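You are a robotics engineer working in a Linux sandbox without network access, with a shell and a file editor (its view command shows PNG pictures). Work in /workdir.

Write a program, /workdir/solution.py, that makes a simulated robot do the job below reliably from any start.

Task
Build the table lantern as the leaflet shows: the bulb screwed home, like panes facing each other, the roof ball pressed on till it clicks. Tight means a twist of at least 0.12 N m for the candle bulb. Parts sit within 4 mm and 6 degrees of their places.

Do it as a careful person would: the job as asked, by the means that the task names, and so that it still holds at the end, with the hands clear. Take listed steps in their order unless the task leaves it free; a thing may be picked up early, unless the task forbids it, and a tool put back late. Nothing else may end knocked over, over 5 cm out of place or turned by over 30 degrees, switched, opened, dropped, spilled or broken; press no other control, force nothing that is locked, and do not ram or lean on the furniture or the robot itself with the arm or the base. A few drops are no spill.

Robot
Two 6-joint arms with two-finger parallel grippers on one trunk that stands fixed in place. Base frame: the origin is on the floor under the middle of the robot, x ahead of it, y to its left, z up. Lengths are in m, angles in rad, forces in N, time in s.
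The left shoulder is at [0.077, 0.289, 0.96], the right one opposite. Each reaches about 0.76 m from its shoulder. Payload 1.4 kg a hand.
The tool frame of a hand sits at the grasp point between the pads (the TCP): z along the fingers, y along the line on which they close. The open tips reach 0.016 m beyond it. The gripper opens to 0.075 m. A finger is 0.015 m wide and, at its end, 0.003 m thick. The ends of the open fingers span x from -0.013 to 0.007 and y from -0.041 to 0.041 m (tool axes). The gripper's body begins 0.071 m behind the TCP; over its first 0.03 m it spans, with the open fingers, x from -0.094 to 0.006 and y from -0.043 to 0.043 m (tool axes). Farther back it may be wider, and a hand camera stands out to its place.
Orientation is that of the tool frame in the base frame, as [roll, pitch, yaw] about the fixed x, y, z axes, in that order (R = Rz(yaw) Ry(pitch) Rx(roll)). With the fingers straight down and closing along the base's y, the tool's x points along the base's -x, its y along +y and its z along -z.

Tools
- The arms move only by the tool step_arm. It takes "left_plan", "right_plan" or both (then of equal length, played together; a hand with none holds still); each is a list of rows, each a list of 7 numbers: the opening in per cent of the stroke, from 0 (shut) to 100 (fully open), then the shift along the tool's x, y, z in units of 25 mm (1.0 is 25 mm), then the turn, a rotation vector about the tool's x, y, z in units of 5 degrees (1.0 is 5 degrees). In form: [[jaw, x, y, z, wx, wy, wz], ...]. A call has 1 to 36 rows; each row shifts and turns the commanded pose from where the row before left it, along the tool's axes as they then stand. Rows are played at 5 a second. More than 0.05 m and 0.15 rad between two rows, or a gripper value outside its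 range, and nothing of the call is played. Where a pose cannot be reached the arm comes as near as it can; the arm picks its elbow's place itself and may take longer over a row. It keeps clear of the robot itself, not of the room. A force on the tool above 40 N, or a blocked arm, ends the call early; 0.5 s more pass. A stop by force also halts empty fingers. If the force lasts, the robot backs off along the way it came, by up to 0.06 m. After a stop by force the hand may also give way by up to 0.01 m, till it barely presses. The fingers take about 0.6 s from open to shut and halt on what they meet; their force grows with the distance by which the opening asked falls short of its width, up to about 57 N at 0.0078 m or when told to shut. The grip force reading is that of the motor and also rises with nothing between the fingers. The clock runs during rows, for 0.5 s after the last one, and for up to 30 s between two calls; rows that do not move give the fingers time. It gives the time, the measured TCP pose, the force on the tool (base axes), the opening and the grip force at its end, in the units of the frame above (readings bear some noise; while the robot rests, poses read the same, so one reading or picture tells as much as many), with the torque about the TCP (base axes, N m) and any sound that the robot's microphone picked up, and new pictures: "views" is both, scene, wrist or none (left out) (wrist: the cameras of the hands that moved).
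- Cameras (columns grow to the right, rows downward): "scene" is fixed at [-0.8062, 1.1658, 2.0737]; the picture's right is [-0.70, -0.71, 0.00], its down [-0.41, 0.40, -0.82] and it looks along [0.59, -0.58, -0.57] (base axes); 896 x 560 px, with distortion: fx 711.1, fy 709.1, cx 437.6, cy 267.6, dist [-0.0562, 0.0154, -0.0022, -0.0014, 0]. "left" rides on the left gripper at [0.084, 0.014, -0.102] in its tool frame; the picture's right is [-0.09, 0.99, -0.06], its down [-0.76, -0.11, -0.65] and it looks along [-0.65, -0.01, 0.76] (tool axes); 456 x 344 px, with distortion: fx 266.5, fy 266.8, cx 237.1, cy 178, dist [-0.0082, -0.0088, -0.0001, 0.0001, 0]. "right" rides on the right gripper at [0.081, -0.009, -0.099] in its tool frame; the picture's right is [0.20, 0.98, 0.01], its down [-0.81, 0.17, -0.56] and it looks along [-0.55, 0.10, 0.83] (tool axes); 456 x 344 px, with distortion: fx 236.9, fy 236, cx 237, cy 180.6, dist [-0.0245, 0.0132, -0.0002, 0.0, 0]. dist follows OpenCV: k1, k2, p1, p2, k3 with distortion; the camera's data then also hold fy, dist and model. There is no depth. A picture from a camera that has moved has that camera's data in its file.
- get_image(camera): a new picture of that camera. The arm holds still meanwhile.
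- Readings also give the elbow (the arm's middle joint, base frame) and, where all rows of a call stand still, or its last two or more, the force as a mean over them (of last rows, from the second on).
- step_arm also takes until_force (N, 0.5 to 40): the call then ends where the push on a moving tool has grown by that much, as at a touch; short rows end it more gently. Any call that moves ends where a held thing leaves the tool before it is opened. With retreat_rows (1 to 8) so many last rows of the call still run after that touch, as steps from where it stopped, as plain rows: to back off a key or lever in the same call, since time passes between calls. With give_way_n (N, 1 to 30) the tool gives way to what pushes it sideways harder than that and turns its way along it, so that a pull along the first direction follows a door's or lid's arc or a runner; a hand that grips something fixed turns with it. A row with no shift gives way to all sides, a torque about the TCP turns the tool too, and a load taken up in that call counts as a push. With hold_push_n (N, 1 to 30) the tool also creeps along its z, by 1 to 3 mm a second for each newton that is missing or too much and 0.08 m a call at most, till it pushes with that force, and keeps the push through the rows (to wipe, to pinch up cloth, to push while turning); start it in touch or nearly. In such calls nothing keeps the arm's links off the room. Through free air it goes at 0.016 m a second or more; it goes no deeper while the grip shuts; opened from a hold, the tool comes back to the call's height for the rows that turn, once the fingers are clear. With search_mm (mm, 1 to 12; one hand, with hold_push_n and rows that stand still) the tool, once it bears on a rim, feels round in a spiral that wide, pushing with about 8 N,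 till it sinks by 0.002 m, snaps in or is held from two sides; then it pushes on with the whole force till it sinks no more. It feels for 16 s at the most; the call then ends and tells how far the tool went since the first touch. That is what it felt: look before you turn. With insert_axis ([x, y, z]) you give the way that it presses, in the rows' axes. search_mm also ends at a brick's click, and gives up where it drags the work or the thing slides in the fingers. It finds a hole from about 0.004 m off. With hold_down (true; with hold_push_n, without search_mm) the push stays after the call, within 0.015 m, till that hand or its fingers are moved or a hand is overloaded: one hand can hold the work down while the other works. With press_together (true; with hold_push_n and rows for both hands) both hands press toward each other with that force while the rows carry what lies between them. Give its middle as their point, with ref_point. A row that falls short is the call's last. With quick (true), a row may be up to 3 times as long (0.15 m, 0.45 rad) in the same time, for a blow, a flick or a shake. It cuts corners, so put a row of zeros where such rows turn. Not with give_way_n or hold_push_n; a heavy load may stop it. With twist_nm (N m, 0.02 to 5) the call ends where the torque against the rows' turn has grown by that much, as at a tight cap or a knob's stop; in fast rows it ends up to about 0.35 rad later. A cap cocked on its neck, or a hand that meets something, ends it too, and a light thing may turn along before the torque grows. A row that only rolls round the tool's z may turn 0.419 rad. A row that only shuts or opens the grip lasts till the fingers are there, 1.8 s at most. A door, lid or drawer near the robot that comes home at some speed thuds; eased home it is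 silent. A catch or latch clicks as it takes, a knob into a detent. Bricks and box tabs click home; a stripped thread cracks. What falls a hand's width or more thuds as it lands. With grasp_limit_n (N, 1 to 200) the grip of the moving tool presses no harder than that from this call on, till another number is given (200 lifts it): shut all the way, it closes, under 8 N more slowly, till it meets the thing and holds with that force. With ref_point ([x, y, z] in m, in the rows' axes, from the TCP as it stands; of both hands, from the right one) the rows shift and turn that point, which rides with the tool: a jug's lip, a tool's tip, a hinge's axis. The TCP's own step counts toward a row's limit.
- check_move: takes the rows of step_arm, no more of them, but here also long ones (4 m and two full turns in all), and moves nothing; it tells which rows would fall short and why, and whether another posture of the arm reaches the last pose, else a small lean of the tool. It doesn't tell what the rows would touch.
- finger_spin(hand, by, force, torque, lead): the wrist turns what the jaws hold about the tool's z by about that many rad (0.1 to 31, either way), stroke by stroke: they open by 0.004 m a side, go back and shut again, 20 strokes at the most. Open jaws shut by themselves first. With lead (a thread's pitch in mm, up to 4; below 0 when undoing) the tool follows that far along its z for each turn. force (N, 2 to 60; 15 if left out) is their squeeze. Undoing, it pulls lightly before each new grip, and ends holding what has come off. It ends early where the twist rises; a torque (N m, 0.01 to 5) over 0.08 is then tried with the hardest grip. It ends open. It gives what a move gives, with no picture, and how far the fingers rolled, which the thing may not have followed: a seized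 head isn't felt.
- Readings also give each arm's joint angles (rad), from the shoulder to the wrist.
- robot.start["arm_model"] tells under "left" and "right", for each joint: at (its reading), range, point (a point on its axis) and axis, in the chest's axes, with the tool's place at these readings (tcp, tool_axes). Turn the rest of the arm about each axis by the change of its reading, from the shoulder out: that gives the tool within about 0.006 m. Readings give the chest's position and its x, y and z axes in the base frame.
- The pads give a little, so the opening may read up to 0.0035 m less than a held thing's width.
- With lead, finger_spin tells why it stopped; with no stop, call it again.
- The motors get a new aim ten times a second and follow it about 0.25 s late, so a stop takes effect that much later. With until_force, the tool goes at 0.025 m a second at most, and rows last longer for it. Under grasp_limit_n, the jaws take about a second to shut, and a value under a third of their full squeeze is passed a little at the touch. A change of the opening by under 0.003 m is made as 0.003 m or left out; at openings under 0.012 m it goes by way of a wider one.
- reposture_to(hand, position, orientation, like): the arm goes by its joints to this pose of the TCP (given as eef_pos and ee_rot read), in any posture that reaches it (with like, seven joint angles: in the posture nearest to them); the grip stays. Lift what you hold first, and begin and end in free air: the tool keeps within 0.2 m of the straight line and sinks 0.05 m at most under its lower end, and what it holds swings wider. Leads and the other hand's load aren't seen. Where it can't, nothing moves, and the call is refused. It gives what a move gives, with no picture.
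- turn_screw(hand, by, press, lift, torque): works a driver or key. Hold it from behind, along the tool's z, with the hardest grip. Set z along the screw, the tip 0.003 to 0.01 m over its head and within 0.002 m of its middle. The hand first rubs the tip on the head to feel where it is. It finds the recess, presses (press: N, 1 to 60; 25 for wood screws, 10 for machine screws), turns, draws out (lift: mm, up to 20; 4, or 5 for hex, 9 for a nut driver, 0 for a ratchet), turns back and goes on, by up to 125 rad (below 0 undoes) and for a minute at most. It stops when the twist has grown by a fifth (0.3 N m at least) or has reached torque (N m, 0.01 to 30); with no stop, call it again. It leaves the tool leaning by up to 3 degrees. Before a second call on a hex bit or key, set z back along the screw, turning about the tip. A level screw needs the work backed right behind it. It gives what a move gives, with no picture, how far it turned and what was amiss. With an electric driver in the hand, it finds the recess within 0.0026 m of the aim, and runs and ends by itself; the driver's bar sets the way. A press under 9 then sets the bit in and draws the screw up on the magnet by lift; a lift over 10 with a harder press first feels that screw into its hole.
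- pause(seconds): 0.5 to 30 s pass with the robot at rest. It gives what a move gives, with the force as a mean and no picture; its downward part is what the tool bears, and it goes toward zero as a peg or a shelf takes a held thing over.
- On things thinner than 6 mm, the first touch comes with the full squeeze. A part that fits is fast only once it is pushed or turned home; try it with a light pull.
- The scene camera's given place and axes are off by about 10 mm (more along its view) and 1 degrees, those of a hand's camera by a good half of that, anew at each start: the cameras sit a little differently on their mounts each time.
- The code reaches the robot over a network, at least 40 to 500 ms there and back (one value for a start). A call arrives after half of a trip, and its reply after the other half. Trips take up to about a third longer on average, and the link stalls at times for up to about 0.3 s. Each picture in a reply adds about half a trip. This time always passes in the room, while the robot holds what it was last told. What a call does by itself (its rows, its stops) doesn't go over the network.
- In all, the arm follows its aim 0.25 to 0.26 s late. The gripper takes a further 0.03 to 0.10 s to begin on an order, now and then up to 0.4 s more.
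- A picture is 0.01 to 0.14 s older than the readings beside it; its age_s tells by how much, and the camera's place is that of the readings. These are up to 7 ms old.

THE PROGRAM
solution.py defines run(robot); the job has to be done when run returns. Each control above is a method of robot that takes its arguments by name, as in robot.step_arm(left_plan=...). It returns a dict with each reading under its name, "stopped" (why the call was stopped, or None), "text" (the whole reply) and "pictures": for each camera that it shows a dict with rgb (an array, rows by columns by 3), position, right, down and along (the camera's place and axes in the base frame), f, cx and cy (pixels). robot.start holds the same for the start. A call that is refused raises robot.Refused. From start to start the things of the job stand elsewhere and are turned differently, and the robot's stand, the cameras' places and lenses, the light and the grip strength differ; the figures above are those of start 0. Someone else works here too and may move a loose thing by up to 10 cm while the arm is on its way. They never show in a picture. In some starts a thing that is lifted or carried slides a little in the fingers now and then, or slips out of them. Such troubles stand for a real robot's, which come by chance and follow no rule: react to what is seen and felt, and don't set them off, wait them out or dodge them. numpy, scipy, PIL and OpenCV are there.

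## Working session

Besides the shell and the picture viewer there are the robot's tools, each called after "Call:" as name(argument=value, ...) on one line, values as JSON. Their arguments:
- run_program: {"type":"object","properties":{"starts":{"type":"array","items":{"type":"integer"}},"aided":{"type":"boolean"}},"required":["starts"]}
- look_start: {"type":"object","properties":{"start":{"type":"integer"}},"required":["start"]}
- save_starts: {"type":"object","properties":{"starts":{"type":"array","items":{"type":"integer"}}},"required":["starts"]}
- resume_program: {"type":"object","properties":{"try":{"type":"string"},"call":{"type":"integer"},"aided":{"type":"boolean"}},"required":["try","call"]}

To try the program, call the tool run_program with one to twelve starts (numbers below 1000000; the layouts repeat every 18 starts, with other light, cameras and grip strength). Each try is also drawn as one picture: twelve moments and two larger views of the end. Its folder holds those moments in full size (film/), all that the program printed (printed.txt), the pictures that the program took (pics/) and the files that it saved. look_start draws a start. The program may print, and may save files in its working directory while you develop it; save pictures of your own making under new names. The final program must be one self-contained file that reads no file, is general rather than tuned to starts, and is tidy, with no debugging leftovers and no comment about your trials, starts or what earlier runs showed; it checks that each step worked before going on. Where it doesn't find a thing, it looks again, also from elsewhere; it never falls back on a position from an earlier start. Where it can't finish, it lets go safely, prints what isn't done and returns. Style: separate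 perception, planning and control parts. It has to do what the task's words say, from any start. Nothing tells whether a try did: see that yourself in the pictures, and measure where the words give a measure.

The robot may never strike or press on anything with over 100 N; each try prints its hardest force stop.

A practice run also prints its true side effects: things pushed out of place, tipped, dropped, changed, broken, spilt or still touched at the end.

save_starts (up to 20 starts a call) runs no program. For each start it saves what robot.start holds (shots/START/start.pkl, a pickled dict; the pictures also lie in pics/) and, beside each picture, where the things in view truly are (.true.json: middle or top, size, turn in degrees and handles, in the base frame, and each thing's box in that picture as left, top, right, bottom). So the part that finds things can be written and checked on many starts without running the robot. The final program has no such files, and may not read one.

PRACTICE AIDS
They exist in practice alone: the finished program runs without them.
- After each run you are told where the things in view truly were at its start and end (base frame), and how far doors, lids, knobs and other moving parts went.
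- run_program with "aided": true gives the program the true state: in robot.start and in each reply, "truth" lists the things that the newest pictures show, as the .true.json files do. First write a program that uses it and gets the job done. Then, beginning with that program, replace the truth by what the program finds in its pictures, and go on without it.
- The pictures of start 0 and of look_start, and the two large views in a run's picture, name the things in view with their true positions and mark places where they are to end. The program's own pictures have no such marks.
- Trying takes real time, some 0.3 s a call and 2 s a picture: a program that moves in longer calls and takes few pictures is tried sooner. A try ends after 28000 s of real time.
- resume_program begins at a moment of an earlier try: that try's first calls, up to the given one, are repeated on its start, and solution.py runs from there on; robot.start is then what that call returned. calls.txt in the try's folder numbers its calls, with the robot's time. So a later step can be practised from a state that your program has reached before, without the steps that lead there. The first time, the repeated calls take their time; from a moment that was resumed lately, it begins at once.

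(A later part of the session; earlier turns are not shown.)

```bash
cd /workdir && cat src/20_perception.py
```

```text
# ==================================================================================================
# Perception
# ==================================================================================================

class Picture:
    """A hand camera's picture with the readings that go with it."""

    def __init__(self, side, data, readings):
        self.side, self.readings, self.rgb = side, readings, np.asarray(data["rgb"])
        self.focal = np.array([data["f"], data.get("fy", data["f"])])
        self.centre = np.array([data["cx"], data["cy"]])
        self.distortion = np.array(data.get("dist", np.zeros(5)))
        self.size = np.array(self.rgb.shape[1::-1])
        self.light = cv2.GaussianBlur(((self.rgb + np.float32(6)) / 100) ** 2.2, (0, 0), 0.5)
        self.grain = edge_grain(self.light)

    def project(self, points):
        """Pixels of points in the camera's axes."""
        flat = np.clip(points[..., :2] / np.maximum(points[..., 2:], MM), -1.7, 1.7)
        k1, k2, p1, p2 = self.distortion[:4]
        r2 = (flat ** 2).sum(-1, keepdims=True)
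        skew = 2 * flat.prod(-1, keepdims=True) * (p1, p2) + (r2 + 2 * flat ** 2) * (p2, p1)
        return (flat * (1 + k1 * r2 + k2 * r2 ** 2) + skew) * self.focal + self.centre

    def shows(self, points):
        pixels = self.project(points)
        return ((pixels > 4) & (pixels < self.size - 5)).all(-1) & (points[..., 2] > 0.02)

    def colours(self, points):
        return sample(self.rgb, self.project(points)[None])[0].astype(float)

    def edges_across(self, pixels, normals, reach):
        """Offsets and strengths (0 to 1) of the clearest edges along each normal."""
        offsets = np.arange(-reach - 1.5, reach + 1.6, 0.5)
        line = pixels[:, None] + offsets[:, None] * normals[:, None]
        along = (normals[:, ::-1] * (1, -1))[:, None]
        profile = np.mean([sample(self.light, line + k * along) for k in (-2, -1, 0, 1, 2)], 0)
        slope = norm(profile[:, 3:] - profile[:, :-3], axis=2)
        contrast = (65 * slope / norm(profile[:, 3:] + profile[:, :-3], axis=2) ** 0.67)[:, 1:-1]
        before, here, after = slope[:, :-2], slope[:, 1:-1], slope[:, 2:]
        found = offsets[2:-3] + 0.25 + 0.25 * (before - after) / (before - 2 * here + after - 1e-9)
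        peak = (here >= before) & (here > after) & (contrast > 2)
        strength = peak * contrast ** 2 / (contrast ** 2 + 30)
        best = np.argsort(-strength, 1)[:, :4]
        return np.take_along_axis(found * peak, best, 1), np.take_along_axis(strength, best, 1)


def sample(image, pixels):
    return cv2.remap(image, pixels.astype(np.float32), None, cv2.INTER_LINEAR,
                     borderMode=cv2.BORDER_REPLICATE)


def edge_grain(light):
    """For each pixel the doubled direction of its gradient, of length near 1 on a clear edge."""
    image = np.cbrt(light) * 140
    dx, dy = cv2.Sobel(image, -1, 1, 0) / 8, cv2.Sobel(image, -1, 0, 1) / 8
    power = (dx * dx + dy * dy).sum(2) + 50
    grain = np.dstack([(dx * dx - dy * dy).sum(2) / power, 2 * (dx * dy).sum(2) / power])
    return cv2.GaussianBlur(grain, (0, 0), 1.3)


def doubled(normals):
    x, y = np.moveaxis(normals, -1, 0)
    return np.stack([x * x - y * y, 2 * x * y], -1)


class Body:
    """A rigid thing whose pose is kept relative to a parent: in kit mm on a part, else in m."""

    def __init__(self, kind, parent, local, slots):
        self.kind, self.parent, self.local, self.slots = kind, parent, local, slots
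        self.shape = SHAPES[kind]
        self.in_kit = kind not in ("table", "hand", "camera", "finger+", "finger-")
        self.colour, self.tint, self.lost = None, None, False
        self.depth = SLOT_DEPTH if parent and "rack" in parent.kind else 0      # how deep it sits
        self.grooves = np.array([0, 0, 0.1, 0.1])       # a post's evidence for a groove on each face
        self.seated = self.fast = False
        self.origin = self.grasp = None                 # where from and how it was last taken

    def chain(self):
        return [self] + (self.parent.chain() if self.parent else [])


class ArmModel:
    """An arm's readings and what is known of their errors: offset, sag and backlash per joint."""

    SPREAD = np.array([[1.4, 0.8, 0.8, 3.0, 1.7, 2.4],
                       [0.0, 0.6, 0.6, 2.5, 2.0, 2.0],
                       [0.13, 0.05, 0.05, 0.1, 0.13, 0.16]]) * DEG

    def __init__(self, world, side, start):
        self.kinematics = Kinematics(start["arm_model"][side], np.round(start["chest position"], 3))
        self.errors = np.array([np.zeros(6), [0, 1.5, 0.1, 5, 3.5, 2], np.zeros(6)]) * DEG
        self.slots = world.new_slots(self.SPREAD.ravel())
        self.hand = world.add("hand", None, np.eye(4), spread(0.2, 0.2, 0.03, 0.03))
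        self.fingers = [world.add(kind, self.hand, np.eye(4), spread(0.1, 0.1, 0.05, 0.05))
                        for kind in ("finger+", "finger-")]
        data = start["pictures"][side]
        camera = make_pose(np.c_[data["right"], data["down"], data["along"]], data["position"])
        tool = make_pose(Rotation.from_euler("xyz", start[side + "_ee_rot"]).as_matrix(),
                         start[side + "_eef_pos"])
        self.camera = world.add("camera", self.hand, invert(tool) @ camera, spread(5, 9, 0.4, 0.4))
        self.side, self.joints, self.levers, self.width = side, np.zeros(6), np.zeros(6), 0.0

    def read(self, reply):
        """Joint angles, refined by the finer reading of the tool's position, and the opening."""
        joints = np.delete(reply[self.side + "_joint angles"], 2)
        position = self.kinematics.forward(joints)[:3, 3]
        jacobian = self.kinematics.jacobian(joints, position)[:3]
        miss = reply[self.side + "_eef_pos"] - position
        joints += np.linalg.solve(jacobian.T @ jacobian + 0.1 * np.eye(6), jacobian.T @ miss)
        return joints, reply[self.side + "_gripper_width"]

    def levers_at(self, joints):
        middle = apply(self.kinematics.forward(joints), [(-0.04, 0, -0.11)])[0]
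        return -self.kinematics.jacobian(joints, middle)[2]

    def true_joints(self):
        return self.joints + self.errors[0] + self.errors[1] * self.levers + self.errors[2]

    def reading_for(self, true_joints):
        levers = self.levers_at(true_joints - self.errors[0])
        return true_joints - self.errors[0] - self.errors[1] * levers - self.errors[2]

    def room(self, true_joints):
        return self.kinematics.room(true_joints - self.errors[0])


def spread(across, up, lean, yaw):
    """Standard deviations of a pose, from mm and degrees."""
    return np.array([across * MM, across * MM, up * MM, lean * DEG, lean * DEG, yaw * DEG])


Marks = namedtuple("Marks", "body points steps weights")
Match = namedtuple("Match", "share amount")


class World:
    """The joint estimate of all poses, as an iterated Kalman filter over picture edges."""

    def __init__(self, start):
        self.scale = MM
        self.covariance = np.array([[0.05 ** 2]])
        self.bodies, self.cache = [], {}
        self.arms = {side: ArmModel(self, side, start) for side in SIDES}
        self.table = self.add("table", None, shift(z=0.74), spread(0, 12, 0.1, 0))
        self.ground = np.zeros((0, 2))      # points of the table on which the kit was found
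        self.readings = {}
        self.take_readings({side: arm.read(start) for side, arm in self.arms.items()})
        self.prior = self.covariance.copy()

    # ---- Book-keeping

    def new_slots(self, deviations):
        count = len(self.covariance)
        self.covariance = np.pad(self.covariance, (0, len(deviations)))
        slots = np.arange(count, len(self.covariance))
        self.covariance[slots, slots] = np.square(deviations)
        self.cache = {}
        return slots

    def add(self, kind, parent, local, deviations):
        self.bodies.append(Body(kind, parent, local, self.new_slots(deviations)))
        return self.bodies[-1]

    def placed(self):
        return [body for body in self.bodies if not any(link.lost for link in body.chain())]

    def note_ground(self, body):
        """Where a thing stands, there is table."""
        corners = apply(self.pose(body), np.concatenate(body.shape.corners) * self.scale)
        points = np.r_[self.ground, corners[:, :2]]
        self.ground = points[ConvexHull(points).vertices]

    def family(self, body):
        return [other for other in self.bodies if body in other.chain()]

    def all(self, kind, parent=None):
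        return [body for body in self.bodies if body.kind == kind and parent in (None, body.parent)]

    def one(self, kind):
        return next(iter(self.all(kind)), None)

    def reset_spreads(self, deviations_of):
        """Keeps the estimate but forgets how well it is known."""
        self.covariance = np.pad(self.prior, (0, len(self.covariance) - len(self.prior)))
        for body in self.bodies:
            if body.in_kit:
                self.loosen(body, deviations_of(body))

    def loosen(self, body, deviations):
        """Allows for an unseen motion of a body: in its parent's axes, and about the TCP if it is held."""
        axes = invert(body.local)
        if not self.holder(body):
            axes[:3, 3] = UP * BALL_MIDDLE * self.scale * (body.kind == "ball")
        lever = adjoint(axes) * deviations
        self.covariance[np.ix_(body.slots, body.slots)] += lever @ lever.T

    def put(self, body, parent, local, deviations):
        body.parent, body.local, body.lost, self.cache = parent, local, False, {}
        self.covariance[body.slots, :] = self.covariance[:, body.slots] = 0
        self.loosen(body, deviations)

    def hand_over(self, body, parent):
        """Lets a body ride on another parent from now on, keeping what is known of its pose."""
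        pose, before = self.frame(body)
        body.parent, body.local = parent, invert(self.pose(parent)) @ pose
        body.local[:3, 3] /= self.scale if parent.in_kit else 1
        self.cache = {}
        change = np.eye(len(self.covariance))
        change[body.slots] += adjoint(invert(pose)) @ (before - self.frame(body)[1])
        self.covariance = change @ self.covariance @ change.T

    def take_readings(self, readings):
        for side, (joints, width) in readings.items():
            arm = self.arms[side]
            moved = np.minimum(abs(joints - arm.joints) / 0.004, 1) ** 2
            kept = np.ones(len(self.covariance))
            kept[arm.slots[12:]] = np.sqrt(1 - moved)
            self.covariance *= np.outer(kept, kept)
            self.covariance[arm.slots[12:], arm.slots[12:]] += moved * arm.SPREAD[2] ** 2
            arm.errors[2] *= abs(joints - arm.joints).max() < 0.3
            if abs(joints - arm.joints).max() > 0.1:
                self.put(arm.hand, None, np.eye(4), spread(0.3, 0.3, 0.03, 0.03))
            for finger, sign in zip(arm.fingers, (1, -1)):
                self.put(finger, arm.hand, shift(y=sign * width / 2), spread(0.3, 0.3, 0.1, 0.1))
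            arm.joints, arm.width, arm.levers = joints, width, arm.levers_at(joints)
        self.readings = readings

    def snapshot(self):
        return (self.scale, self.covariance.copy(), [(b, b.parent, b.local, b.lost) for b in self.bodies],
                [arm.errors.copy() for arm in self.arms.values()])

    def restore(self, snapshot):
        self.scale, covariance, places, errors = snapshot
        self.covariance, self.cache = covariance.copy(), {}
        self.bodies = [place[0] for place in places]
        for body, *place in places:
            body.parent, body.local, body.lost = place
        for arm, error in zip(self.arms.values(), errors):
            arm.errors = error.copy()

    # ---- Poses and their derivatives

    def unit_of(self, body):
        return self.scale if body.in_kit else MM

    def table_height(self, x, y):
        return self.table.local[2, 3] + self.table.local[2, 0] * x + self.table.local[2, 1] * y

    def metric(self, local):
        """A pose in kit mm as a pose in m."""
        pose = local.copy()
        pose[..., :3, 3] *= self.scale
        return pose

    def pose(self, body):
        return self.frame(body)[0]

    def pose_on(self, parent, local):
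        return self.pose(parent) @ (self.metric(local) if parent.in_kit else local)

    def holder(self, body):
        """The side whose hand holds a body, if any."""
        return next((side for side, arm in self.arms.items() if body.parent is arm.hand), None)

    def lies_loose(self, body):
        return body.in_kit and not body.depth and not self.holder(body)

    def mover(self, body):
        """The held or loose thing with which a body moves as one."""
        return next((link for link in body.chain() if self.holder(link) or self.lies_loose(link)), None)

    def held_by(self, side):
        return next((body for body in self.bodies if body.in_kit and self.holder(body) == side), None)

    def frame(self, body):
        """A body's pose, and its motion about the base's origin for a change of each unknown."""
        if body not in self.cache:
            pose, motion, local = np.eye(4), np.zeros((6, len(self.covariance))), body.local
            if body.parent:
                pose, motion = self.frame(body.parent)
                motion = motion.copy()
                if body.parent.in_kit:
                    local = self.metric(local)
                    motion[:3, 0] += pose[:3, :3] @ local[:3, 3]
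            for arm in self.arms.values():
                if body is arm.hand:
                    pose = arm.kinematics.forward(arm.true_joints())
                    screws = arm.kinematics.screws(arm.true_joints())
                    motion[:, arm.slots] = np.c_[screws, screws * arm.levers, screws]
            motion[:, body.slots] = adjoint(pose @ local)
            self.cache[body] = pose @ local, motion
        return self.cache[body]

    def correct(self, change):
        self.scale *= np.exp(change[0])
        for body in self.bodies:
            body.local = self.moved(body, change[body.slots])
        for arm in self.arms.values():
            arm.errors = arm.errors + change[arm.slots].reshape(3, 6)
        self.cache = {}

    def moved(self, body, vector):
        on_part = body.parent and body.parent.in_kit
        return body.local @ from_vector(np.r_[vector[:3] / (self.scale if on_part else 1), vector[3:]])

    def view_of(self, picture):
        return self.pose(self.arms[picture.side].camera)

    def unhidden(self, eye, points, ignore=()):
        """Which of these points have nothing known in front of them."""
        seen = np.ones(len(points), bool)
        for body in self.placed():
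            if body.shape.solids and body not in ignore and seen.any():
                pose, size = self.pose(body), self.unit_of(body)
                seen[seen] = ~body.shape.hides(to_local(pose, points[seen]) / size,
                                               to_local(pose, eye) / size, -0.7 if body.in_kit else 2)
        return seen

    def visible(self, picture, points, ignore=()):
        view = self.view_of(picture)
        seen = picture.shows(apply(invert(view), points))
        seen[seen] = self.unhidden(view[:3, 3], points[seen], ignore)
        return seen

    def marks(self, picture, bodies):
        """The visible edge points of each body, in its own axes."""
        arm, view = self.arms[picture.side], self.view_of(picture)
        marks = []
        for own in (True, False):
            group = [body for body in bodies if (body in arm.fingers) == own]
            outlines = [body.shape.outline(to_local(self.pose(body), view[:3, 3]) / self.unit_of(body))
                        for body in group]
            points = [apply(self.pose(body), outline[0] * self.unit_of(body))
                      for body, outline in zip(group, outlines)]
            seen = self.visible(picture, np.concatenate(points + [np.zeros((0, 3))]),
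                                self.family(arm.hand)[:3] if own else ())
            for body, outline in zip(group, outlines):
                keep, seen = seen[:len(outline[0])], seen[len(outline[0]):]
                if keep.any():
                    marks.append(Marks(body, *(values[keep] for values in outline)))
        return marks

    def predict(self, picture, marks):
        """Pixels, normals and weights of the marks, and each pixel's change with the unknowns."""
        view, view_motion = self.frame(self.arms[picture.side].camera)
        to_view = invert(view)
        results = []
        for body, points, steps, weights in marks:
            pose, motion = self.frame(body)
            pose, size = to_view @ pose, self.unit_of(body)
            spots = apply(pose, points * size)
            pixels = picture.project(spots)
            along = picture.project(apply(pose, (points + 0.1 * steps) * size)) - pixels
            lens = np.zeros((len(spots), 2, 3))
            lens[:, [0, 1], [0, 1]] = 1
            lens[:, :, 2] = -spots[:, :2] / spots[:, 2:]
            lens *= (picture.focal / spots[:, 2:])[:, :, None]
            per_motion = np.concatenate([lens, np.cross(spots[:, None], lens)], 2)
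            slopes = per_motion.reshape(-1, 6) @ (adjoint(to_view) @ (motion - view_motion))
            slopes[:, 0] += body.in_kit * (lens * (spots - pose[:3, 3])[:, None]).sum(2).ravel()
            results.append((pixels, unit(along[:, ::-1] * (-1, 1)),
                            weights * np.minimum(2 * norm(along, axis=1), 1.5),
                            slopes.reshape(len(spots), 2, -1)))
        return [np.concatenate(values) for values in zip(*results)]

    # ---- Fitting

    def align(self, picture, marks):
        """Searches along the three most uncertain ways in which the marks can move together."""
        pixels, normals, weights, slopes = self.predict(picture, marks)
        every = slice(None, None, len(pixels) // 160 + 1)
        pixels, normals, weights, slopes = pixels[every], normals[every], weights[every], slopes[every]
        across = (slopes * normals[:, :, None]).sum(1)
        variances, ways = np.linalg.eigh(across @ self.covariance @ across.T)
        sizes = np.sqrt(np.maximum(variances[-3:], 1e-9) / len(pixels))
        if len(pixels) < 8 or sizes.max() < 1:
            return np.zeros(len(self.covariance))
        modes = self.covariance @ across.T @ ways[:, -3:] / (sizes * np.sqrt(len(pixels)))
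        trials = np.array(grid(*[np.linspace(-3, 3, 2 * int(min(size, 14) * 2) + 1) * (size >= 0.5)
                                 for size in sizes])).T
        trials = trials[norm(trials, axis=1) < 3.3]
        moves = (slopes @ modes).reshape(-1, 3).T.astype(np.float32)
        wanted = (doubled(normals) * weights[:, None]).ravel() / weights.sum()
        scores = []
        for chunk in np.array_split(trials.astype(np.float32), len(trials) // 4000 + 1):
            spots = (chunk @ moves).reshape(len(chunk), -1, 2) + pixels.astype(np.float32)
            scores.append(cv2.remap(picture.grain, spots, None, cv2.INTER_NEAREST)
                          .reshape(len(chunk), -1) @ wanted)
        return modes @ trials[np.argmax(np.concatenate(scores) - 0.004 * (trials ** 2).sum(1))]

    def fit(self, picture, bodies):
        """Fits bodies to a picture and takes the result into the estimate."""
        marks = self.marks(picture, bodies)
        if not marks:
            return {}
        total = self.align(picture, marks)
        self.correct(total)
        identity = np.eye(len(total))
        for blurs in ((4, 3), (2.5, 2), (1.5, 1), (0.7, 0.6))[0 if total.any() else 2:]:
            if blurs[0] in (4, 1.5) and total.any():
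                marks = self.marks(picture, bodies) or marks
            pixels, normals, weights, slopes = self.predict(picture, marks)
            across = (slopes * normals[:, :, None]).sum(1)
            offsets, strengths = picture.edges_across(pixels, normals, 2 * blurs[0] + 1)
            step = np.zeros(len(total))
            for blur in np.repeat(blurs, 2):
                misses = offsets - (across @ step)[:, None]
                belief = strengths / (1 + (misses / blur) ** 2) ** 2
                chosen = np.arange(len(pixels)), belief.argmax(1)
                weighted = across.T * (weights * belief[chosen] / (0.6 + blur) ** 2)
                information = weighted @ across
                gain = np.linalg.solve(identity + self.covariance @ information, self.covariance)
                step = gain @ (weighted @ offsets[chosen] + information @ total) - total
            self.correct(step)
            total = total + step
        self.covariance = (gain + gain.T) / 2
        hits = weights * ((abs(misses) < 0.9) & (strengths > 0.3)).any(1)
        ends = np.cumsum([len(mark.points) for mark in marks])[:-1]
        return {mark.body: Match(hit.sum() / (weight.sum() + 1e-9), weight.sum())
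                for mark, hit, weight in zip(marks, np.split(hits, ends), np.split(weights, ends))}

    def try_fit(self, picture, bodies, least=0.5):
        """Like fit, but leaves the estimate alone unless enough of the edges are really there."""
        before = self.snapshot()
        matches = self.fit(picture, bodies)
        whole = pooled(matches.values())
        if whole.share < least or whole.amount < 6:
            self.restore(before)
        return matches


def pooled(matches):
    amount = sum(match.amount for match in matches)
    return Match(sum(match.share * match.amount for match in matches) / (amount + 1e-9), amount)
```

```bash
cd /workdir && sed -n '95,251p' src/10_shapes.py; grep -n "^def \|^class \|^[A-Z_, ]* =" src/00_geometry.py; grep -n -A4 "^def spread" src/*.py
```

```text
    def lathe(self, profile):
        """A convex body turned about z, from its (radius, height) outline."""
        profile = np.array(profile, float)
        spans = np.diff(profile, axis=0)
        slopes = np.arctan2(-spans[:, 0], spans[:, 1])
        for start, span, slope, below in zip(profile, spans, slopes, np.r_[slopes[0], slopes]):
            count = int(norm(span) / 3) + 1
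            rings = ([(start, angle) for angle in np.arange(below + 0.15, slope, 0.15)]
                     + [(start + span * (i + 0.5) / count, slope) for i in range(count)])
            self.rings = np.r_[self.rings, [[*spot, np.cos(angle), np.sin(angle)] for spot, angle in rings]]
        outline = profile[np.unique(np.linspace(0, len(profile) - 1, 6).astype(int))]
        spokes = turn("z", np.arange(10) * np.pi / 5)
        return self.solid(apply(spokes, np.insert(outline, 1, 0, 1)).reshape(-1, 3))

    def dome(self, radius, middle, top, bottom, taper=0.0):
        """The part of an upright egg above a height."""
        angles = np.linspace(np.arcsin((bottom - middle) / (top - middle)), 1.55, int(6 * radius))
        return self.lathe(np.c_[radius * np.cos(angles) * (1 - taper * np.sin(angles)),
                                middle + (top - middle) * np.sin(angles)])

    @functools.lru_cache(maxsize=None)
    def surface(self, spacing):
        """Points all over the solids."""
        points = list(self.corners)
        for corners in self.corners:
            for triangle in corners[ConvexHull(corners).simplices]:
                count = int(2 * np.ptp(triangle, axis=0).max() / spacing) + 2
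                a, b = grid(*[np.linspace(0, 1, count)] * 2)
                points.append((np.c_[a, b, 1 - a - b] @ triangle)[a + b <= 1])
        return thinned(np.concatenate(points), spacing)

    def outline(self, eye):
        """Points, steps and weights of the edges that face an eye at this point."""
        view = unit(eye - self.edges[:, :3])
        facing = np.maximum((view * self.edges[:, 6:9]).sum(1), (view * self.edges[:, 9:12]).sum(1))
        rows = [self.edges[facing > 0.05][:, [0, 1, 2, 3, 4, 5, 12]]]
        radius, height, out, up = self.rings.T
        cosine = (out * radius + up * (height - eye[2])) / (out * norm(eye[:2]) + 1e-9)
        for sign in (1, -1) if len(self.rings) else ():
            angle = np.arctan2(eye[1], eye[0]) + sign * np.arccos(np.clip(cosine, -1, 1))
            spoke = np.c_[np.cos(angle), np.sin(angle)]
            points = np.c_[spoke * radius[:, None], height]
            steps = 2.5 * unit(np.cross(np.c_[spoke * out[:, None], up], points - eye))
            contour = np.c_[points, steps, np.ones(len(points))][abs(cosine) < 1]
            rows.append(thinned(contour, 3))
        rows = np.concatenate(rows)
        return rows[:, :3], rows[:, 3:6], rows[:, 6]

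    def hides(self, points, eye, grown):
        """Which points lie behind the solids, grown by a margin, as seen from the eye."""
        hidden = np.zeros(len(points), bool)
        rays = unit(points - eye)
        for planes, corners in zip(self.solids, self.corners):
            middle = corners.mean(0)
            reach = norm(corners - middle, axis=1).max() + 2 * abs(grown)
            near = np.flatnonzero((rays @ (middle - eye)) ** 2 > norm(middle - eye) ** 2 - reach ** 2)
            at_point = points[near] @ planes[:, :3].T + planes[:, 3] - grown
            at_eye = planes[:, :3] @ eye + planes[:, 3] - grown
            crossing = at_point / (at_point - at_eye + 1e-12)
            enters = np.where(at_point > 0, np.where(at_eye > 0, 2, crossing), 0).max(1)
            leaves = np.where((at_point <= 0) & (at_eye > 0), crossing, 1).min(1)
            hidden[near] |= enters < leaves
        return hidden


def plinth_shape():
    shape = Shape().prism(PLINTH_HALF - 0.3, 0, PLINTH_TOP - 0.35)
    for corner in CORNERS * POST_SPAN:
        shape.square(10.9, PLINTH_TOP - 0.2, corner, 1.5)
    shape.lathe([(15, PLINTH_TOP), (15, HOLDER_TOP)])
    return shape.circle(15, HOLDER_TOP - 0.4).circle(7.3, HOLDER_TOP - 0.4)


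def post_shape(grooved):
    """The grooves run down the faces toward -x and -y."""
    half, top = POST_HALF - 0.15, POST_BODY - 0.2
    shape = Shape().prism(half, 0.2, top, weights=(1.5, 1.5))
    for (out, along), sign in itertools.product((-np.eye(3)[:2], -np.eye(3)[1::-1]), (1, -1)):
        lip = out * half + along * sign * GROOVE_HALF
        root = out * GROOVE_FLOOR + along * sign * GROOVE_HALF
        shape.edge(lip, lip + top * UP, out, out, 0.7 * grooved)
        shape.edge(lip + top * UP, root + top * UP, UP, UP, grooved)
    return shape.lathe([(4, POST_BODY), (4, 141), (2, POST_LENGTH)]).circle(2, POST_LENGTH)


def frame_shape():
    shape = Shape().prism(FRAME_HALF - 0.25, 0.2, FRAME_HEIGHT - 0.2, fill=False)
    shape.square(FRAME_INNER, FRAME_HEIGHT - 0.2).square(FRAME_INNER, 0.2, weight=0.4)
    for sign in (1, -1):
        bar, length = (sign * FRAME_INNER, sign * FRAME_HALF), (-FRAME_HALF, FRAME_HALF)
        shape.block(bar, length, (0, FRAME_HEIGHT)).block(length, bar, (0, FRAME_HEIGHT))
    for corner in CORNERS * POST_SPAN:
        shape.circle(5.05, FRAME_HEIGHT, corner)
    return shape


def roof_shape():
    shape = Shape().prism(ROOF_HALF, ROOF_EAVE - 0.5, ROOF_EAVE + 1.5, weights=(0.7, 0.7))
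    shape.prism(ROOF_HALF, ROOF_EAVE + 1.5, VENT_FOOT, VENT_HALF - 0.2, weights=(0, 0.3))
    shape.prism(VENT_HALF - 0.1, VENT_FOOT, VENT_TOP, weights=(0, 1))
    shape.block((-39, 39), (-39, 39), (0, ROOF_EAVE))
    return shape.lathe([(2.7, VENT_TOP), (2.7, PIN_TOP - 1.5), (1, PIN_TOP)])


def bulb_shape():
    """The tip's outline is left out, as a shadow across the tip looks just like it."""
    shape = Shape().lathe([(2.5, 0.5), (6.2, 5), (6.2, 19)]).lathe([(8.5, 21), (9, 27)])
    shape.dome(16.73, 55.8, 88.5, 27, taper=0.2)
    shape.rings = shape.rings[shape.rings[:, 1] < 72]
    return shape


def ball_shape():
    shape = Shape().lathe([(8.95, 0), (8.95, 9.1), (6.2, 11.2)]).circle(8.95, 9.1)
    shape.circle(8.95, 0, facing=-1).circle(3, 0, facing=-1, hole=True)
    return shape.lathe([(6.2, 11.2), (9.65, 16.9), (10.25, 19.3), (9.65, 21.8), (7.1, 26.7), (0.5, 28.2)])


def finger_shape(sign):
    """One finger in the tool's axes, with its pad at y = 0."""
    sections = np.array([(16, -7, 1.7), (-11, -28, 6.2), (-42, -60, 18.7), (-54, -88, 23.5),
                         (-72, -94, 24)])
    shape = Shape()
    for pair in zip(sections, sections[1:]):
        shape.solid([(x, y, z) for z, back, thick in pair
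                     for x in (5, back) for y in (0, sign * thick)])
    rim = [(5, 0, 16)] + [(5, sign * thick, z) for z, _, thick in sections[:4]]
    for start, end in zip(rim, rim[1:]):
        shape.edge(start, end, (1, 0, 0), (1, 0, 0))
    return shape


SHAPES = {
    "plinth": plinth_shape(),
    "post": post_shape(grooved=True),
    "plain post": post_shape(grooved=False),
    "frame": frame_shape(),
    "roof": roof_shape(),
    "pane": Shape().prism((PANE_HALF, 1.5), 0, PANE_HEIGHT, weights=(1, 1)),
    "bulb": bulb_shape(),
    "ball": ball_shape(),
    "lantern": Shape().prism(PLINTH_HALF, 0, 170).prism(PLINTH_HALF, 170, 220, VENT_HALF),
    "post rack": Shape().prism((128.7, 19.9), 0, RACK_TOP - 0.5, middle=(-29.2, 0)),
    "pane rack": Shape().prism((77.8, 54.8), 0, RACK_TOP - 0.4),
    "hand": Shape().block((-94, 6), (-43, 43), (-97, -66)).block((-76, -12), (-32, 32), (-200, -97)),
    "camera mount": Shape().block((64, 110), (-30, 30), (-135, -88)).block((0, 64), (-15, 15), (-130, -102)),
    "finger+": finger_shape(1),
    "finger-": finger_shape(-1),
    "camera": Shape(),
    "table": Shape(),
}


def period_of(kind):
    """The least turn on the table after which a thing looks the same."""
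    return {"plinth": 1, "frame": 1, "roof": 1, "pane": 2, "pane rack": 2}.get(kind, 4) * QUARTER
20:MM = 1e-3
21:DEG = np.pi / 180
22:QUARTER = np.pi / 2
23:SIDES = ("left", "right")
24:UP = np.array([0.0, 0.0, 1.0])
27:class Setback(Exception):
31:def other_side(side):
39:def shift(x=0.0, y=0.0, z=0.0):
46:def turn(axis, angle):
56:def make_pose(rotation, position):
62:def invert(pose):
66:def apply(pose, points):
71:def to_local(pose, point):
75:def from_vector(vector):
81:def to_vector(pose):
85:def adjoint(pose):
94:def unit(vectors):
98:def distance(a, b):
102:def distance_across(a, b):
107:def yaw_of(pose):
111:def lean_of(pose):
115:def wrap(angle, period=2 * np.pi):
119:def grid(*axes):
124:def attitude(heading, tilt):
129:def straight(start, goal, step, turn_step):
136:class Kinematics:
139:    SQUARE = np.array([0, 0, QUARTER, 0, QUARTER, 0])
src/20_perception.py:131:def spread(across, up, lean, yaw):
src/20_perception.py-132-    """Standard deviations of a pose, from mm and degrees."""
src/20_perception.py-133-    return np.array([across * MM, across * MM, up * MM, lean * DEG, lean * DEG, yaw * DEG])
src/20_perception.py-134-
src/20_perception.py-135-
```

```bash
cd /workdir && cat dev/ed.py dev/t20.py; sed -n '1,48p' src/10_shapes.py; sed -n '94,134p' src/00_geometry.py
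```

```text
import glob
def sub(old,new,count=1):
    hits=[f for f in sorted(glob.glob('/workdir/src/*.py')) if old in open(f).read()]
    assert hits,('not found',old[:70])
    n=sum(open(f).read().count(old) for f in hits);assert n==count,(n,old[:70])
    for f in hits:
        s=open(f).read();open(f,'w').write(s.replace(old,new))
def between(a,b,new):
    """replace from the start of a up to (not including) b; b=None: end of file"""
    hits=[f for f in sorted(glob.glob('/workdir/src/*.py')) if a in open(f).read()];assert len(hits)==1,(hits,a)
    s=open(hits[0]).read();assert s.count(a)==1,a;i=s.index(a);j=s.index(b,i+len(a)) if b else len(s);open(hits[0],'w').write(s[:i]+new+s[j:])
from drops import *
def mid(w,b,pose):
    k=np.concatenate(b.shape.corners);return apply(pose,[(k.min(0)+k.max(0))/2*w.scale])[0]
def cases(kinds,starts):
    for n,R,kind,i,calls in drops():
        if kind not in kinds or int(n[9:]) not in starts: continue
        last=[r[0] for r in R[-6:]];w=at(R,last[-1])[0];b=w.bodies[i]
        P=[at(R,c)[1] for c in (calls+last if 'close' not in kinds else calls)]
        T=[t for r in R[-6:] for t in r[1]['truth']];tp=next(t for t in T if 'plinth' in t['name']);off=mid(w,w.one('plinth'),w.pose(w.one('plinth')))-tp['centre']
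        t=truth(R,w,b,last) or truth(R,w,b,calls);yield n[9:],w,b,P,t,t['centre']+off
if __name__=='__main__':
  for n,w,b,P,t,c in cases(sys.argv[1],eval(sys.argv[2])):
    S=Search(w,P);t0=time.time();out=[]
    if b.kind=='post': b.shape=SHAPES['plain post']
    poses=S.leaning_places(b,RESTS.get(b.kind,[np.eye(4)])[0]);t1=time.time()-t0
    for p in poses:
        s=w.snapshot();w.put(b,w.table,p,spread(3,3,3,3));m=S.fit([b],4,0.35);out.append('%d>%d %.2f/%d'%(norm(mid(w,b,w.pose_on(w.table,p))-c)*1e3,norm(mid(w,b,w.pose(b))-c)*1e3,*m));w.restore(s)
    print(n,b.kind,t['tilt'],'%.0fs'%t1,' | '.join(out[:5]),flush=True)


# ==================================================================================================
# Shapes. The kit's measures are in mm at its nominal size; its true size is found by perception.
# ==================================================================================================

CORNERS = np.array([[1, 1], [-1, 1], [-1, -1], [1, -1]])
PLINTH_HALF, PLINTH_TOP, HOLDER_TOP, POST_SPAN = 74, 32, 60, 52
POST_HALF, POST_BODY, POST_LENGTH, POST_SEAT = 10, 135, 146, 14
PANE_HALF, PANE_HEIGHT = 46.25, 116.5
FRAME_HALF, FRAME_INNER, FRAME_HEIGHT = 68, 40.3, 13
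ROOF_HALF, ROOF_EAVE, VENT_HALF, VENT_FOOT, VENT_TOP, PIN_TOP = 61.3, 7, 15, 37.5, 53, 62
BULB_RADIUS, BULB_WAIST, BULB_SEAT, BULB_TIGHT = 17, 50, 48, 43
BALL_RADIUS, BALL_MIDDLE = 10.1, 19
GROOVE_HALF, GROOVE_FLOOR, RACK_TOP = 2.35, 5, 24
ROUND_KINDS = ("bulb", "ball")

QUARTER_TURNS = turn("z", np.arange(4) * QUARTER)
ALL_ROUND = turn("z", np.arange(24) * 15 * DEG)
BULB_SLOT = shift(-135, 0, 8)
POST_SLOTS = shift([-72, -24, 24, 72], 0, 6)
PANE_SLOTS = shift([-63, -21, 21, 63], 0, 5) @ turn("z", -QUARTER)
LYING_BALL = shift(z=10) @ turn("y", 85.5 * DEG) @ shift(z=-14.5)
SLOT_DEPTH = 19

# For each kind of part: what it is set on, its possible poses there, and how deep it goes in.
ASSEMBLY = {
    "bulb": ("plinth", ALL_ROUND @ shift(z=BULB_SEAT), HOLDER_TOP - BULB_SEAT),
    "post": ("plinth", QUARTER_TURNS @ shift(POST_SPAN, POST_SPAN, POST_SEAT), PLINTH_TOP - POST_SEAT),
    "pane": ("plinth", np.concatenate([QUARTER_TURNS @ shift(0, POST_SPAN, PLINTH_TOP) @ flip
                                       for flip in QUARTER_TURNS[::2]]), 117),
    "frame": ("plinth", QUARTER_TURNS @ shift(z=POST_SEAT + POST_BODY), POST_LENGTH - POST_BODY),
    "roof": ("plinth", QUARTER_TURNS @ shift(z=155), ROOF_EAVE),
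    "ball": ("roof", ALL_ROUND @ shift(z=VENT_TOP), PIN_TOP - VENT_TOP),
}


def thinned(rows, spacing):
    """Keeps the first of the rows that begin with nearly the same point."""
    keys = np.round(rows[:, :3] / spacing) @ (1, 1e3, 1e6)
    return rows[np.sort(np.unique(keys, return_index=True)[1])]


class Shape:
    """The edges that a picture shows of a rigid thing, and convex solids that fill it."""

    def __init__(self):
        self.edges = np.zeros((0, 13))      # point, step along the edge, two face normals, weight
def unit(vectors):
    return vectors / (norm(vectors, axis=-1, keepdims=True) + 1e-12)


def distance(a, b):
    return norm((a - b)[..., :3, 3], axis=-1)


def distance_across(a, b):
    """How far two poses are apart, seen from above."""
    return norm((a - b)[..., :2, 3], axis=-1)


def yaw_of(pose):
    return np.arctan2(pose[..., 1, 0], pose[..., 0, 0])


def lean_of(pose):
    return np.arccos(np.clip(pose[..., 2, 2], -1, 1))


def wrap(angle, period=2 * np.pi):
    return (angle + period / 2) % period - period / 2


def grid(*axes):
    """All combinations of the given values, as one flat array for each argument."""
    return [values.ravel() for values in np.meshgrid(*axes, indexing="ij")]


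def attitude(heading, tilt):
    """Tool orientation: the fingers lean by tilt from straight down toward the heading."""
    return turn("z", heading) @ turn("y", np.pi - np.asarray(tilt))


def straight(start, goal, step, turn_step):
    """Evenly spaced poses from just after start up to goal."""
    motion = to_vector(invert(start) @ goal)
    count = int(max(norm(motion[:3]) / step, norm(motion[3:]) / turn_step)) + 1
    return np.array([start @ from_vector(motion * (i + 1) / count) for i in range(count)])
```

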